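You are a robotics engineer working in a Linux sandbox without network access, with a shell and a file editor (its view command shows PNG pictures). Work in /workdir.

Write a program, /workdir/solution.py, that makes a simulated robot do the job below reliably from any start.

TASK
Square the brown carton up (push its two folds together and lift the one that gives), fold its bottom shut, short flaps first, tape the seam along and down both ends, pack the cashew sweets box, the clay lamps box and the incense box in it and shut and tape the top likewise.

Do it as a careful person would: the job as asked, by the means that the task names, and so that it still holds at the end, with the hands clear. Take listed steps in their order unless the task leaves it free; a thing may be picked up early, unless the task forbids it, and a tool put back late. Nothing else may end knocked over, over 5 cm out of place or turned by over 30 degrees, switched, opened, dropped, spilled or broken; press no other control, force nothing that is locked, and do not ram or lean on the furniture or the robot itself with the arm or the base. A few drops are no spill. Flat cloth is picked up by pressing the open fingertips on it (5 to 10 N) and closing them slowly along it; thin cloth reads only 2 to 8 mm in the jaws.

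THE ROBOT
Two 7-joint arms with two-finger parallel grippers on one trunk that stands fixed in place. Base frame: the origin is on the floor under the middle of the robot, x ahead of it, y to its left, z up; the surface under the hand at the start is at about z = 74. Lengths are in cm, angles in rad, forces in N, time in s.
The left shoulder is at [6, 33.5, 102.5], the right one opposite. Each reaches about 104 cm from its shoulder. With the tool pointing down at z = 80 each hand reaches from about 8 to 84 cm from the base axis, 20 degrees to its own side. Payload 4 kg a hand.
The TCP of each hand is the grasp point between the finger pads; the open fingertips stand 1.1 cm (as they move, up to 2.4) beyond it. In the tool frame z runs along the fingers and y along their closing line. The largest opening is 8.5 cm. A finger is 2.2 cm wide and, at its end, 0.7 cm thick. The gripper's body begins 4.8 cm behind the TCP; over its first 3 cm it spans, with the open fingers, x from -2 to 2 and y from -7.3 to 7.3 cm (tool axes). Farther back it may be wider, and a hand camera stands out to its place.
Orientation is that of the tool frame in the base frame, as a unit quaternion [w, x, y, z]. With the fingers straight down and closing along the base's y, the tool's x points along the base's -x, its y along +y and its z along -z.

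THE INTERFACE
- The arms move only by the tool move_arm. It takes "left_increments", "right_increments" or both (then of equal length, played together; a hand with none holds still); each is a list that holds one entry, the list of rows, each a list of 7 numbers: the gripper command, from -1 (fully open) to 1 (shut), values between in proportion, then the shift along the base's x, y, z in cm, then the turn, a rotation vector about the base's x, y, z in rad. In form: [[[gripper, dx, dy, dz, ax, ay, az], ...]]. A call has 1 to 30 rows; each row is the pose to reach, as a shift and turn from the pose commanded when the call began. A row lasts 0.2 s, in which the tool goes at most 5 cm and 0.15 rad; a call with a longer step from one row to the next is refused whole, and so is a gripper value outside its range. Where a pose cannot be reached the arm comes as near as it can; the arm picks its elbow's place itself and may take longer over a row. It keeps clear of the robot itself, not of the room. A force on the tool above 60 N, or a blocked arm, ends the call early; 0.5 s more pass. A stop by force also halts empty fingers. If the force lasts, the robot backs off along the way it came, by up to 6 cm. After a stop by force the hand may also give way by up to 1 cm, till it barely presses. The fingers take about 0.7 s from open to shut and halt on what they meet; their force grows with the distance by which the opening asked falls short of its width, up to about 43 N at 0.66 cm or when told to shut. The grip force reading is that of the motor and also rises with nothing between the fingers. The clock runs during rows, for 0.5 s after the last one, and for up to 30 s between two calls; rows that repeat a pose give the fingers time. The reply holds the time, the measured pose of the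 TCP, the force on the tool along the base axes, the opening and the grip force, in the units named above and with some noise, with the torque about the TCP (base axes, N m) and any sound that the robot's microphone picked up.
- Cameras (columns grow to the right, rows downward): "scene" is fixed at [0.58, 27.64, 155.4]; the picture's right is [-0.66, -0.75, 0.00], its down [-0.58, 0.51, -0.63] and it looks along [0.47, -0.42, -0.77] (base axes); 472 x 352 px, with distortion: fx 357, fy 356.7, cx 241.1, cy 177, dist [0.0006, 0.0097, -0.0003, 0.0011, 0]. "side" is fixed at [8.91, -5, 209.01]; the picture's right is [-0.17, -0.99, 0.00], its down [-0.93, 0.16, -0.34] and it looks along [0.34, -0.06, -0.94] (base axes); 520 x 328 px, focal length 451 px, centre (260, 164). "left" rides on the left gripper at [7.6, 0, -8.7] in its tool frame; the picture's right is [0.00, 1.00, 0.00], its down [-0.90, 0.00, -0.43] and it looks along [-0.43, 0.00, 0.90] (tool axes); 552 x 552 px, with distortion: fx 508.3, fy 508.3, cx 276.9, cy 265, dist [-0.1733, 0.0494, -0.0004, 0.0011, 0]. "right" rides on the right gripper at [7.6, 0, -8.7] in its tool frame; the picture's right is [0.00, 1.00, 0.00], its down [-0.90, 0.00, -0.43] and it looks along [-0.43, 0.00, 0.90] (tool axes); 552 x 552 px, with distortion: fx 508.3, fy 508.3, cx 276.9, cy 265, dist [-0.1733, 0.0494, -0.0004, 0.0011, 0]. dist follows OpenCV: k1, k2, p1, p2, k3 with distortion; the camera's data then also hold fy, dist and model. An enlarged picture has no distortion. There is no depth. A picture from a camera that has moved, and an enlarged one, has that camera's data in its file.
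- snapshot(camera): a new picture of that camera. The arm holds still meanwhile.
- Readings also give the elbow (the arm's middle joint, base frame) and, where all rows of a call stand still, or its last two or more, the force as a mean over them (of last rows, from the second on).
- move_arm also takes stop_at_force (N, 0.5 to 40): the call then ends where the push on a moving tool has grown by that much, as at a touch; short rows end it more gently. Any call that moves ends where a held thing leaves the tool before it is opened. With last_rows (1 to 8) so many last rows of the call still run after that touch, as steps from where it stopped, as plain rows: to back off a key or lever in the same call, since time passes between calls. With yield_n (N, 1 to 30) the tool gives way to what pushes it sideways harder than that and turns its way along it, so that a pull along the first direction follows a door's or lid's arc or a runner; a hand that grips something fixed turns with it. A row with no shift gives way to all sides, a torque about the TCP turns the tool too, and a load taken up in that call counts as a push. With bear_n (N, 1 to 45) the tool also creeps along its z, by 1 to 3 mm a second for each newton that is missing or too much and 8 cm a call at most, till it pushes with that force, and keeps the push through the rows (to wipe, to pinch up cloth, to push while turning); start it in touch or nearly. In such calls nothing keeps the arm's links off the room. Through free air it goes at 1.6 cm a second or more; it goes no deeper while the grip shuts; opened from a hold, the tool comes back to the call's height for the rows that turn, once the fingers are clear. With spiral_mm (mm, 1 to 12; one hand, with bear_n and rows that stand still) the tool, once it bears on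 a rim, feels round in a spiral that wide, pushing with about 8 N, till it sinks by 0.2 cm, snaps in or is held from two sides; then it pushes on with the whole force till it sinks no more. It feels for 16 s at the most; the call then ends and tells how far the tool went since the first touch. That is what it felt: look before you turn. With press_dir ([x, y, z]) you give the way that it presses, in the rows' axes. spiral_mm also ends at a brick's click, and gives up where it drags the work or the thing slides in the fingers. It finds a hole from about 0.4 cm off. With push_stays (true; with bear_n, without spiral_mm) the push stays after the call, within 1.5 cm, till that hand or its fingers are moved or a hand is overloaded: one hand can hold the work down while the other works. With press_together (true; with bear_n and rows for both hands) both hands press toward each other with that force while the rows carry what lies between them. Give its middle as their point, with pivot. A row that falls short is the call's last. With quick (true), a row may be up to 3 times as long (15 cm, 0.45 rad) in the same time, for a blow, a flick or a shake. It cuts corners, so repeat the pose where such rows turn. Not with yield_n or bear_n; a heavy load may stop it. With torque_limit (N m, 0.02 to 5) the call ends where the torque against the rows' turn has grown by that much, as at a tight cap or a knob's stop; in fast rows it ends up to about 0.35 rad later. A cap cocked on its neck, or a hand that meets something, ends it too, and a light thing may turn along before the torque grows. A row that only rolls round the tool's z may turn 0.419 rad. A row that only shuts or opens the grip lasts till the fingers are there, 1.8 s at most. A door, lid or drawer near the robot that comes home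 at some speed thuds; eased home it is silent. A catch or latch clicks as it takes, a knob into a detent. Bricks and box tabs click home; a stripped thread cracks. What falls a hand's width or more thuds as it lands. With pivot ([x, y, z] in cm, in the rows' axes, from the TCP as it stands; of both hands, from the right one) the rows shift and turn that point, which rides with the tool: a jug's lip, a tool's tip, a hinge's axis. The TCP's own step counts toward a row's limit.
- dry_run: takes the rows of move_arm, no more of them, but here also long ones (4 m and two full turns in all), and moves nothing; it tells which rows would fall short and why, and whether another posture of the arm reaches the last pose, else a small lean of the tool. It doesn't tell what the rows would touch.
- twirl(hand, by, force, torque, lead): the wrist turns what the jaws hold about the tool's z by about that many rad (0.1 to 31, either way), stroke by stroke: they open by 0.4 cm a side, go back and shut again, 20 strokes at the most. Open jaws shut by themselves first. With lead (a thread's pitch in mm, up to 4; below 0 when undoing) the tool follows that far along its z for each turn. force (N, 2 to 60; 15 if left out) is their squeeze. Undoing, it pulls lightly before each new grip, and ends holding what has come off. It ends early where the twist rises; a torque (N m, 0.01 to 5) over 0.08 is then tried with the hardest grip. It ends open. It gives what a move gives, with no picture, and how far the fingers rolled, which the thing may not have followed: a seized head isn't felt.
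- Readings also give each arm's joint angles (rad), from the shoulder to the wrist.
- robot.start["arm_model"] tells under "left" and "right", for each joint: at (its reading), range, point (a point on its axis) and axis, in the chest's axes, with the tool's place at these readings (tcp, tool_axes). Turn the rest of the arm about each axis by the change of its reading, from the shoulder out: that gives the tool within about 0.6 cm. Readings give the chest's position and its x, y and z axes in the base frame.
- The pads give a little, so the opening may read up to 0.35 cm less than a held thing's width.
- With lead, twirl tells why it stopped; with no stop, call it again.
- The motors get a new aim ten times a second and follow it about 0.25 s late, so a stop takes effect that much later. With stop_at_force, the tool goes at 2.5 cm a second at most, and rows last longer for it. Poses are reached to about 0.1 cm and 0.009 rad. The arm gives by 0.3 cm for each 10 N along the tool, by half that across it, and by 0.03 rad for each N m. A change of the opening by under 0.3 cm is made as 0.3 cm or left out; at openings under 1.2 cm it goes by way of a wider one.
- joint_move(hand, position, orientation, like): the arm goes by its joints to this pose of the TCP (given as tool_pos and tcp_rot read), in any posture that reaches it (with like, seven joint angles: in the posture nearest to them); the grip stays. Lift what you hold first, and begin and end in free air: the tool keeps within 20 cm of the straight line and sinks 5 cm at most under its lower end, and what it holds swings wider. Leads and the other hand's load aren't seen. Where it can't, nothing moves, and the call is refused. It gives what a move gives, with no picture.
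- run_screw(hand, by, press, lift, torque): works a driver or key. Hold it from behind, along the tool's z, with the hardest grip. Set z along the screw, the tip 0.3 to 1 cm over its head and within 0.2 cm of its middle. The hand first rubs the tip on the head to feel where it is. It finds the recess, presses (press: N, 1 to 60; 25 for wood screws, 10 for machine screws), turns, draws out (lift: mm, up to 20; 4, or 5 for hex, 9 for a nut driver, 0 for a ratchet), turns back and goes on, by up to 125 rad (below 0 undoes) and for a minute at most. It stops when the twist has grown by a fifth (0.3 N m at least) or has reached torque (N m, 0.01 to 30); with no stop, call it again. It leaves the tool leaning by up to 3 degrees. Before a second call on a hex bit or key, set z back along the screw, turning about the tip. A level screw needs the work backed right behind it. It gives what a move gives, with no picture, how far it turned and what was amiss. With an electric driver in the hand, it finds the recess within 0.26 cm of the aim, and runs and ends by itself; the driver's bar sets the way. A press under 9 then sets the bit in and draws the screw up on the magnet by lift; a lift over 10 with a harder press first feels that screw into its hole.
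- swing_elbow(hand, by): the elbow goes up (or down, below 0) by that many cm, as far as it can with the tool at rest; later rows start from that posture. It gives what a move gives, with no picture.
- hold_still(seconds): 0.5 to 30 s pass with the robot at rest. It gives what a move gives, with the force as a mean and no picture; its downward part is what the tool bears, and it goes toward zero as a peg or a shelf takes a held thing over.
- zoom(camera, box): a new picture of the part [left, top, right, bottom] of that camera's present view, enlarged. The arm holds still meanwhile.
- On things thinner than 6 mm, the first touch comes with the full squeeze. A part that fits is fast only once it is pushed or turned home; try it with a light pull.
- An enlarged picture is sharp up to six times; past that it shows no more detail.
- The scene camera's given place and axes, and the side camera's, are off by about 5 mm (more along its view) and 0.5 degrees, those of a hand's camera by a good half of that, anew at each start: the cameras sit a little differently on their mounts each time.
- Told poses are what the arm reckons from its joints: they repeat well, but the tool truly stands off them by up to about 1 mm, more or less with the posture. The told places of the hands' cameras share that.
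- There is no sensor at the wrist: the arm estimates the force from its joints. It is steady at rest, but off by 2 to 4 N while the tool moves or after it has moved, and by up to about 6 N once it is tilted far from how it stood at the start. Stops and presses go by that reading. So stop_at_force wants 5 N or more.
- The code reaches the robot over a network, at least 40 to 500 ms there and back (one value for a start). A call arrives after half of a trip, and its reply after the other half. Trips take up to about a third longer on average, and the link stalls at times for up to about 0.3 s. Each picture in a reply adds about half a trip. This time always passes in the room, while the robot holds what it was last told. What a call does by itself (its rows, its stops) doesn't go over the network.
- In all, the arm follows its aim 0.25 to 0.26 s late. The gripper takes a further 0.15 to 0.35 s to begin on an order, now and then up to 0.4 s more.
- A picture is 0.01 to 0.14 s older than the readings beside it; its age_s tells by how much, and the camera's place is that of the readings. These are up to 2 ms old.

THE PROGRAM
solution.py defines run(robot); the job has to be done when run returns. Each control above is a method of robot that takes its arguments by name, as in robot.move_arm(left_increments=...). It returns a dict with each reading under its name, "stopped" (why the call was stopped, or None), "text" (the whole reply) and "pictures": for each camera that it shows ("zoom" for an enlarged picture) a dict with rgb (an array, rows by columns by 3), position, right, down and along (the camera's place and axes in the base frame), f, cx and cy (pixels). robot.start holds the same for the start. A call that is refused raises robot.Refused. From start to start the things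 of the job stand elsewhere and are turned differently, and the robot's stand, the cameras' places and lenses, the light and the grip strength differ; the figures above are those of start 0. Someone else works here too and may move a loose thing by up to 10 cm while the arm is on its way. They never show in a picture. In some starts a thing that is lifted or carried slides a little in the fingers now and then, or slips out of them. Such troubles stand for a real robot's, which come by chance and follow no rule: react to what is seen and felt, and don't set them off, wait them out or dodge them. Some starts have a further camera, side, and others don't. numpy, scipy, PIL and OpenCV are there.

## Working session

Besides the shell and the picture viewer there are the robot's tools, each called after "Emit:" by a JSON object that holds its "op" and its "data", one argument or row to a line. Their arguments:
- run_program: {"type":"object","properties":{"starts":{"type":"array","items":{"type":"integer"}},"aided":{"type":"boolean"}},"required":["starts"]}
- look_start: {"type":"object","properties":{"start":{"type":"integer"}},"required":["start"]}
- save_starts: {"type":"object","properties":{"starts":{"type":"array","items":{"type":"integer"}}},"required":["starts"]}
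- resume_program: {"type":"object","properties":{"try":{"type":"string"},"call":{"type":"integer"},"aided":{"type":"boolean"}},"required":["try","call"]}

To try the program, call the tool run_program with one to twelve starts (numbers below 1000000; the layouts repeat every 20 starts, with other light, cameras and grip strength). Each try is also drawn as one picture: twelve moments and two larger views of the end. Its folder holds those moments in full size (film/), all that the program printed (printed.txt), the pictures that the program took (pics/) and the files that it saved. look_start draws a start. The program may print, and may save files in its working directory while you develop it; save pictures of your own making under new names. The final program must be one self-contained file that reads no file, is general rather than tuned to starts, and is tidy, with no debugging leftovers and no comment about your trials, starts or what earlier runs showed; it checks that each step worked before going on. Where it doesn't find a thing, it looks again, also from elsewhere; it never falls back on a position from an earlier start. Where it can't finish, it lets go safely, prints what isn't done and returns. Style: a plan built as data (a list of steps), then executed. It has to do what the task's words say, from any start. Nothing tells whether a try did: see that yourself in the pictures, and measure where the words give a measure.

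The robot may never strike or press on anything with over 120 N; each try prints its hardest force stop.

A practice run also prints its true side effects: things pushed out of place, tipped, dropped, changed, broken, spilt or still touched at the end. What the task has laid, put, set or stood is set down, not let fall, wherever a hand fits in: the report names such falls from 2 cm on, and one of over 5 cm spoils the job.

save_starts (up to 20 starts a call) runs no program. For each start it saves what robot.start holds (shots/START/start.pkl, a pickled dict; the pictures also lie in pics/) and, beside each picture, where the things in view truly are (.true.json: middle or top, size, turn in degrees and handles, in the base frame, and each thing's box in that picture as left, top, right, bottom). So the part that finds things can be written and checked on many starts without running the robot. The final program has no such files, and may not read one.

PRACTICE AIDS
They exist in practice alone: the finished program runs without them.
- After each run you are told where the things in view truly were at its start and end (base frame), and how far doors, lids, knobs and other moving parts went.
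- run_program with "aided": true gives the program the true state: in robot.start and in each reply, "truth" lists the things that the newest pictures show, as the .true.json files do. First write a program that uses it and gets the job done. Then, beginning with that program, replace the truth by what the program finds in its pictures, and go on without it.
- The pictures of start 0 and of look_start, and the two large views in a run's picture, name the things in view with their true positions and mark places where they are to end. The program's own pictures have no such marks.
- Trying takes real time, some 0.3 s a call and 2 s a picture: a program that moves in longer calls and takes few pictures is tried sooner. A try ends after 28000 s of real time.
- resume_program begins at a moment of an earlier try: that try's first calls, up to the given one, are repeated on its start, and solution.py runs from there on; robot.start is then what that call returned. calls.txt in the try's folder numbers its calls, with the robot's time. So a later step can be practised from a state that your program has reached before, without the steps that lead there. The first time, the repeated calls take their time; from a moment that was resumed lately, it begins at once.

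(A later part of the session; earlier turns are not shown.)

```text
truly, parts that move: brown carton left bottom flap turns from 90 (shut) to 0 (open) degrees: 0 at the start, 0 to 90 on the way, 89.7 at the end; brown carton front bottom flap turns from 90 (shut) to 0 (open) degrees: 0 at the start, 0 to 90.3 on the way, 90 at the end; brown carton left wall turns from 90 (shut) to 0 (open) degrees: 2 at the start, 2 to 134.6 on the way, 89.6 at the end; brown carton back bottom flap turns from 90 (shut) to 0 (open) degrees: 0 at the start, -1.4 to 90.3 on the way, 90 at the end; brown carton back wall turns from 90 (shut) to 0 (open) degrees: 178 at the start, 45.4 to 178 on the way, 90.4 at the end; brown carton left top flap turns from 90 (shut) to 0 (open) degrees: 0 at the start, 0 to 90 on the way, 89.9 at the end; brown carton front top flap turns from 90 (shut) to 0 (open) degrees: 0 at the start, -1 to 90.3 on the way, 90.2 at the end; brown carton back top flap turns from 90 (shut) to 0 (open) degrees: 0 at the start, -0.3 to 90.3 on the way, 90.2 at the end
The carton is packed and taped.

start 173: the program ran to its end; ended at 744 s after 351 calls; force stops 0; side effects: none; picture: runs/108_start173/film.png
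truly, at the start (base frame, cm): brown carton middle [46.5, -6.5, 74.2], turned -90.0 degrees; cashew sweets box middle [35.6, 21.0, 75.7], turned 167.0 degrees; brown carton inside top [42.0, -6.5, 82.8], turned -90.0 degrees; clay lamps box middle [47.0, 25.9, 75.9], turned 86.0 degrees; incense box middle [65.8, 23.6, 75.2], turned -157.0 degrees; brown carton back top flap middle [55.9, -23.5, 75.2], turned to 0.0 degrees (shut 90.0, open 0.0); brown carton back wall middle [46.5, -23.5, 75.2], turned to 178.0 degrees (shut 90.0, open 0.0); brown carton front top flap middle [55.9, -6.5, 74.2], turned to 0.0 degrees (shut 90.0, open 0.0); brown carton left top flap middle [55.5, -3.0, 74.9], turned to 0.0 degrees (shut 90.0, open 0.0); brown carton right top flap middle [55.5, -27.0, 74.5], turned to -0.0 degrees (shut 90.0, open 0.0); brown carton left wall middle [46.5, -3.0, 74.9], turned to 2.0 degrees (shut 90.0, open 0.0); brown carton right wall middle [46.5, -27.0, 74.5], turned to 2.0 degrees (shut 90.0, open 0.0); brown carton back bottom flap middle [37.1, -23.5, 75.2], turned to 0.0 degrees (shut 90.0, open 0.0); brown carton front bottom flap middle [37.1, -6.5, 74.2], turned to 0.0 degrees (shut 90.0, open 0.0); brown carton left bottom flap middle [37.5, -3.0, 74.9], turned to 0.0 degrees (shut 90.0, open 0.0); brown carton right bottom flap middle [37.5, -27.0, 74.5], turned to -0.0 degrees (shut 90.0, open 0.0)
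truly, at the end (base frame, cm): brown carton middle [53.6, -8.1, 79.2], turned -94.0 degrees; cashew sweets box middle [44.3, -16.5, 76.4], turned 177.0 degrees; brown carton inside top [45.0, -7.6, 74.8], turned -94.0 degrees; clay lamps box middle [44.8, -3.1, 76.6], turned 176.0 degrees; incense box middle [44.7, -9.7, 75.8], turned 177.0 degrees; brown carton left top flap middle [45.5, 0.2, 83.9], turned to 89.9 degrees (shut 90.0, open 0.0); brown carton right top flap middle [44.4, -15.4, 83.9], turned to 89.9 degrees (shut 90.0, open 0.0); brown carton left wall middle [45.7, 4.6, 79.2], turned to 89.7 degrees (shut 90.0, open 0.0); brown carton right wall middle [44.1, -19.8, 79.2], turned to 89.7 degrees (shut 90.0, open 0.0); red tape gun middle [48.9, -51.9, 76.9], turned 11.0 degrees; brown carton back top flap middle [40.6, -7.3, 84.3], turned to 90.2 degrees (shut 90.0, open 0.0); brown carton front top flap middle [49.3, -7.9, 84.3], turned to 90.2 degrees (shut 90.0, open 0.0); brown carton left bottom flap middle [45.5, 0.2, 74.5], turned to 89.7 degrees (shut 90.0, open 0.0); brown carton back wall middle [36.3, -7.1, 79.2], turned to 90.3 degrees (shut 90.0, open 0.0); brown carton back bottom flap middle [40.6, -7.3, 74.2], turned to 90.0 degrees (shut 90.0, open 0.0); brown carton front bottom flap middle [49.3, -7.9, 74.2], turned to 90.0 degrees (shut 90.0, open 0.0)
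truly, parts that move: brown carton back top flap turns from 90 (shut) to 0 (open) degrees: 0 at the start, -0.1 to 90.3 on the way, 90.2 at the end; brown carton back wall turns from 90 (shut) to 0 (open) degrees: 178 at the start, 46.1 to 178 on the way, 90.3 at the end; brown carton front top flap turns from 90 (shut) to 0 (open) degrees: 0 at the start, -1.1 to 90.3 on the way, 90.2 at the end; brown carton left top flap turns from 90 (shut) to 0 (open) degrees: 0 at the start, 0 to 90 on the way, 89.9 at the end; brown carton right top flap turns from 90 (shut) to 0 (open) degrees: -0 at the start, -0 to 99.5 on the way, 89.9 at the end; brown carton left wall turns from 90 (shut) to 0 (open) degrees: 2 at the start, 2 to 133.9 on the way, 89.7 at the end; brown carton right wall turns from 90 (shut) to 0 (open) degrees: 2 at the start, 2 to 133.9 on the way, 89.7 at the end; brown carton back bottom flap turns from 90 (shut) to 0 (open) degrees: 0 at the start, -1.4 to 90.3 on the way, 90 at the end
put the tape gun back after the bottom: the tape gun slipped out of the fingers
The carton is packed and taped.

start 174: the program ran to its end; ended at 781 s after 362 calls; force stops 0; side effects: none; picture: runs/108_start174/film.png
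truly, at the start (base frame, cm): brown carton middle [42.3, -10.6, 74.2], turned -80.0 degrees; cashew sweets box middle [26.0, 20.6, 75.7], turned 85.0 degrees; brown carton inside top [37.9, -11.3, 82.8], turned -80.0 degrees; clay lamps box middle [36.0, 16.1, 75.9], turned -106.0 degrees; incense box middle [59.4, 17.4, 75.2], turned 2.0 degrees; brown carton back top flap middle [54.4, -25.7, 75.2], turned to 0.0 degrees (shut 90.0, open 0.0); brown carton back wall middle [45.2, -27.3, 75.2], turned to 178.0 degrees (shut 90.0, open 0.0); brown carton front top flap middle [51.6, -9.0, 74.2], turned to 0.0 degrees (shut 90.0, open 0.0); brown carton right top flap middle [54.6, -29.3, 74.5], turned to -0.0 degrees (shut 90.0, open 0.0); brown carton left top flap middle [50.6, -5.6, 74.9], turned to 0.0 degrees (shut 90.0, open 0.0); brown carton right wall middle [45.8, -30.8, 74.5], turned to 2.0 degrees (shut 90.0, open 0.0); brown carton left wall middle [41.7, -7.1, 74.9], turned to 2.0 degrees (shut 90.0, open 0.0); brown carton back bottom flap middle [35.9, -28.9, 75.2], turned to 0.0 degrees (shut 90.0, open 0.0); carton leaflet middle [78.9, -14.1, 87.3], turned -83.0 degrees; brown carton front bottom flap middle [33.1, -12.2, 74.2], turned to 0.0 degrees (shut 90.0, open 0.0); brown carton right bottom flap middle [36.9, -32.3, 74.5], turned to -0.0 degrees (shut 90.0, open 0.0)
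truly, at the end (base frame, cm): brown carton middle [47.0, -10.2, 79.2], turned -92.0 degrees; cashew sweets box middle [37.9, -18.3, 76.4], turned 179.0 degrees; brown carton inside top [38.3, -10.0, 74.8], turned -92.0 degrees; clay lamps box middle [38.3, -5.0, 76.6], turned -2.0 degrees; incense box middle [38.1, -11.5, 75.8], turned -2.0 degrees; brown carton left top flap middle [38.4, -1.8, 83.9], turned to 90.0 degrees (shut 90.0, open 0.0); brown carton right top flap middle [38.2, -17.5, 83.9], turned to 90.0 degrees (shut 90.0, open 0.0); brown carton left wall middle [38.7, 2.5, 79.2], turned to 92.0 degrees (shut 90.0, open 0.0); brown carton right wall middle [37.9, -21.8, 79.2], turned to 92.0 degrees (shut 90.0, open 0.0); brown carton back top flap middle [33.9, -9.2, 84.3], turned to 90.2 degrees (shut 90.0, open 0.0); red tape gun middle [39.2, -55.6, 76.9], turned 10.0 degrees; brown carton front top flap middle [42.6, -10.1, 84.3], turned to 90.2 degrees (shut 90.0, open 0.0); brown carton left bottom flap middle [38.4, -1.8, 74.5], turned to 89.7 degrees (shut 90.0, open 0.0); brown carton back wall middle [29.6, -9.1, 79.2], turned to 88.0 degrees (shut 90.0, open 0.0); brown carton back bottom flap middle [33.9, -9.2, 74.2], turned to 90.0 degrees (shut 90.0, open 0.0); brown carton front bottom flap middle [42.6, -10.1, 74.2], turned to 90.0 degrees (shut 90.0, open 0.0)
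truly, parts that move: brown carton back top flap turns from 90 (shut) to 0 (open) degrees: 0 at the start, 0 to 90.3 on the way, 90.2 at the end; brown carton back wall turns from 90 (shut) to 0 (open) degrees: 178 at the start, 46 to 178 on the way, 88 at the end; brown carton front top flap turns from 90 (shut) to 0 (open) degrees: 0 at the start, -1.2 to 90.3 on the way, 90.2 at the end; brown carton right top flap turns from 90 (shut) to 0 (open) degrees: -0 at the start, -0 to 96.9 on the way, 90 at the end; brown carton left top flap turns from 90 (shut) to 0 (open) degrees: 0 at the start, 0 to 90 on the way, 90 at the end; brown carton right wall turns from 90 (shut) to 0 (open) degrees: 2 at the start, 2 to 134 on the way, 92 at the end; brown carton left wall turns from 90 (shut) to 0 (open) degrees: 2 at the start, 2 to 134 on the way, 92 at the end; brown carton back bottom flap turns from 90 (shut) to 0 (open) degrees: 0 at the start, -1.5 to 90.3 on the way, 90 at the end
The carton is packed and taped.

start 175: the program ran to its end; ended at 861 s after 353 calls; force stops 0; side effects: none; picture: runs/108_start175/film.png
truly, at the start (base frame, cm): brown carton middle [52.5, -7.5, 74.2], turned -84.0 degrees; cashew sweets box middle [39.1, 22.2, 75.7], turned 168.0 degrees; brown carton inside top [48.0, -7.9, 82.8], turned -84.0 degrees; clay lamps box middle [53.1, 11.0, 75.9], turned -10.0 degrees; incense box middle [57.8, 28.4, 75.2], turned 148.0 degrees; brown carton left bottom flap middle [43.2, -4.9, 74.9], turned to 0.0 degrees (shut 90.0, open 0.0); brown carton front bottom flap middle [43.1, -8.5, 74.2], turned to 0.0 degrees (shut 90.0, open 0.0); brown carton left wall middle [52.1, -4.0, 74.9], turned to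 2.0 degrees (shut 90.0, open 0.0); brown carton back bottom flap middle [45.0, -25.4, 75.2], turned to 0.0 degrees (shut 90.0, open 0.0); brown carton back wall middle [54.3, -24.3, 75.2], turned to 178.0 degrees (shut 90.0, open 0.0); brown carton left top flap middle [61.0, -3.0, 74.9], turned to 0.0 degrees (shut 90.0, open 0.0); brown carton front top flap middle [61.8, -6.4, 74.2], turned to 0.0 degrees (shut 90.0, open 0.0); brown carton back top flap middle [63.6, -23.3, 75.2], turned to 0.0 degrees (shut 90.0, open 0.0)
truly, at the end (base frame, cm): brown carton middle [53.8, -8.0, 79.2], turned -92.0 degrees; cashew sweets box middle [44.5, -16.3, 76.4], turned 178.0 degrees; brown carton inside top [45.1, -7.7, 74.8], turned -92.0 degrees; clay lamps box middle [45.3, -3.0, 76.6], turned -3.0 degrees; incense box middle [45.0, -9.5, 75.7], turned 178.0 degrees; brown carton right top flap middle [44.7, -15.6, 83.9], turned to 89.9 degrees (shut 90.0, open 0.0); brown carton left top flap middle [45.4, 0.2, 83.9], turned to 89.9 degrees (shut 90.0, open 0.0); brown carton right wall middle [44.6, -19.9, 79.2], turned to 89.8 degrees (shut 90.0, open 0.0); brown carton left wall middle [45.6, 4.5, 79.2], turned to 89.8 degrees (shut 90.0, open 0.0); red tape gun middle [48.7, -50.6, 76.9], turned 10.0 degrees; brown carton back top flap middle [40.7, -7.5, 84.3], turned to 90.2 degrees (shut 90.0, open 0.0); brown carton front top flap middle [49.5, -7.9, 84.3], turned to 90.2 degrees (shut 90.0, open 0.0); brown carton left bottom flap middle [45.4, 0.2, 74.5], turned to 89.7 degrees (shut 90.0, open 0.0); brown carton back wall middle [36.4, -7.4, 79.2], turned to 90.2 degrees (shut 90.0, open 0.0); brown carton back bottom flap middle [40.7, -7.5, 74.2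], turned to 90.0 degrees (shut 90.0, open 0.0); brown carton front bottom flap middle [49.5, -7.9, 74.2], turned to 90.0 degrees (shut 90.0, open 0.0)
truly, parts that move: brown carton left bottom flap turns from 90 (shut) to 0 (open) degrees: 0 at the start, 0 to 94.6 on the way, 89.7 at the end; brown carton front bottom flap turns from 90 (shut) to 0 (open) degrees: 0 at the start, -3.7 to 90.3 on the way, 90 at the end; brown carton left wall turns from 90 (shut) to 0 (open) degrees: 2 at the start, 2 to 134.5 on the way, 89.8 at the end; brown carton back bottom flap turns from 90 (shut) to 0 (open) degrees: 0 at the start, -1.4 to 90.3 on the way, 90 at the end; brown carton back wall turns from 90 (shut) to 0 (open) degrees: 178 at the start, 45.5 to 178 on the way, 90.2 at the end; brown carton left top flap turns from 90 (shut) to 0 (open) degrees: 0 at the start, 0 to 90 on the way, 89.9 at the end; brown carton front top flap turns from 90 (shut) to 0 (open) degrees: 0 at the start, -1.5 to 90.3 on the way, 90.2 at the end; brown carton back top flap turns from 90 (shut) to 0 (open) degrees: 0 at the start, 0 to 90.3 on the way, 90.2 at the end
clear the work site: the cashew sweets box slipped out of the fingers
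The carton is packed and taped.
```

```bash
cd /workdir && cat dev/verify.py; python3 dev/verify.py v/ver108a.png 108_start164 108_start165 108_start166 108_start167; python3 dev/verify.py v/ver108b.png 108_start168 108_start169 108_start170 108_start171; python3 dev/verify.py v/ver108c.png 108_start172 108_start173 108_start174 108_start175
```

```text
import sys,glob,json,os
import numpy as np
from PIL import Image,ImageDraw
out=sys.argv[1]; runs=[glob.glob(f'/workdir/runs/{r}')[0] for r in sys.argv[2:]]
S=270
m=Image.new('RGB',(S*5,S*len(runs)))
for row,run in enumerate(runs):
    def pics(side):
        fs=sorted(glob.glob(f'{run}/pics/*_{side}.png'))[1:]
        return [(f,json.load(open(f[:-3]+'json'))) for f in fs]
    L,R=pics('left'),pics('right')
    def al(j):
        for k in ('along','looks_along','forward'):
            if k in j: return np.array(j[k])
        raise SystemExit(str(j))
    def like(P): return [f for f,j in P if al(j)@al(P[-1][1])>0.99]
    l,r=like(L),like(R)
    num=lambda f:int(os.path.basename(f)[:3])
    # packed: last left picture of the longest run of left-only pictures after the bottom is taped
    rs=[num(f) for f,_ in R if num(f)>num(l[0])]
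    gaps=[(b-a,b) for a,b in zip(rs,rs[1:])]
    end=max(gaps)[1]
    packed=[f for f,_ in L if num(f)<end-3][-1]
    print(run,[num(f) for f in l],[num(f) for f in r],num(packed))
    for c,f in enumerate([l[0],r[0],packed,l[-1],r[-1]]):
        im=Image.open(f).convert('RGB').crop((40,20,512,492)).resize((S,S),Image.LANCZOS)
        ImageDraw.Draw(im).text((2,2),run[-3:]+' '+os.path.basename(f),fill=(255,255,0))
        m.paste(im,(c*S,row*S))
m.save(out)
/workdir/runs/108_start164 [226, 404] [227, 405] 305
/workdir/runs/108_start165 [219, 401] [220, 402] 302
/workdir/runs/108_start166 [225, 404] [226, 405] 305
/workdir/runs/108_start167 [220, 422] [221, 423] 320
/workdir/runs/108_start168 [217, 394] [218, 395] 295
/workdir/runs/108_start169 [251, 428] [252, 429] 328
/workdir/runs/108_start170 [252, 432] [253, 433] 335
/workdir/runs/108_start171 [218, 397] [219, 398] 298
/workdir/runs/108_start172 [204, 386] [205, 387] 281
/workdir/runs/108_start173 [218, 400] [219, 401] 297
/workdir/runs/108_start174 [231, 411] [232, 412] 312
/workdir/runs/108_start175 [225, 405] [226, 406] 303
```

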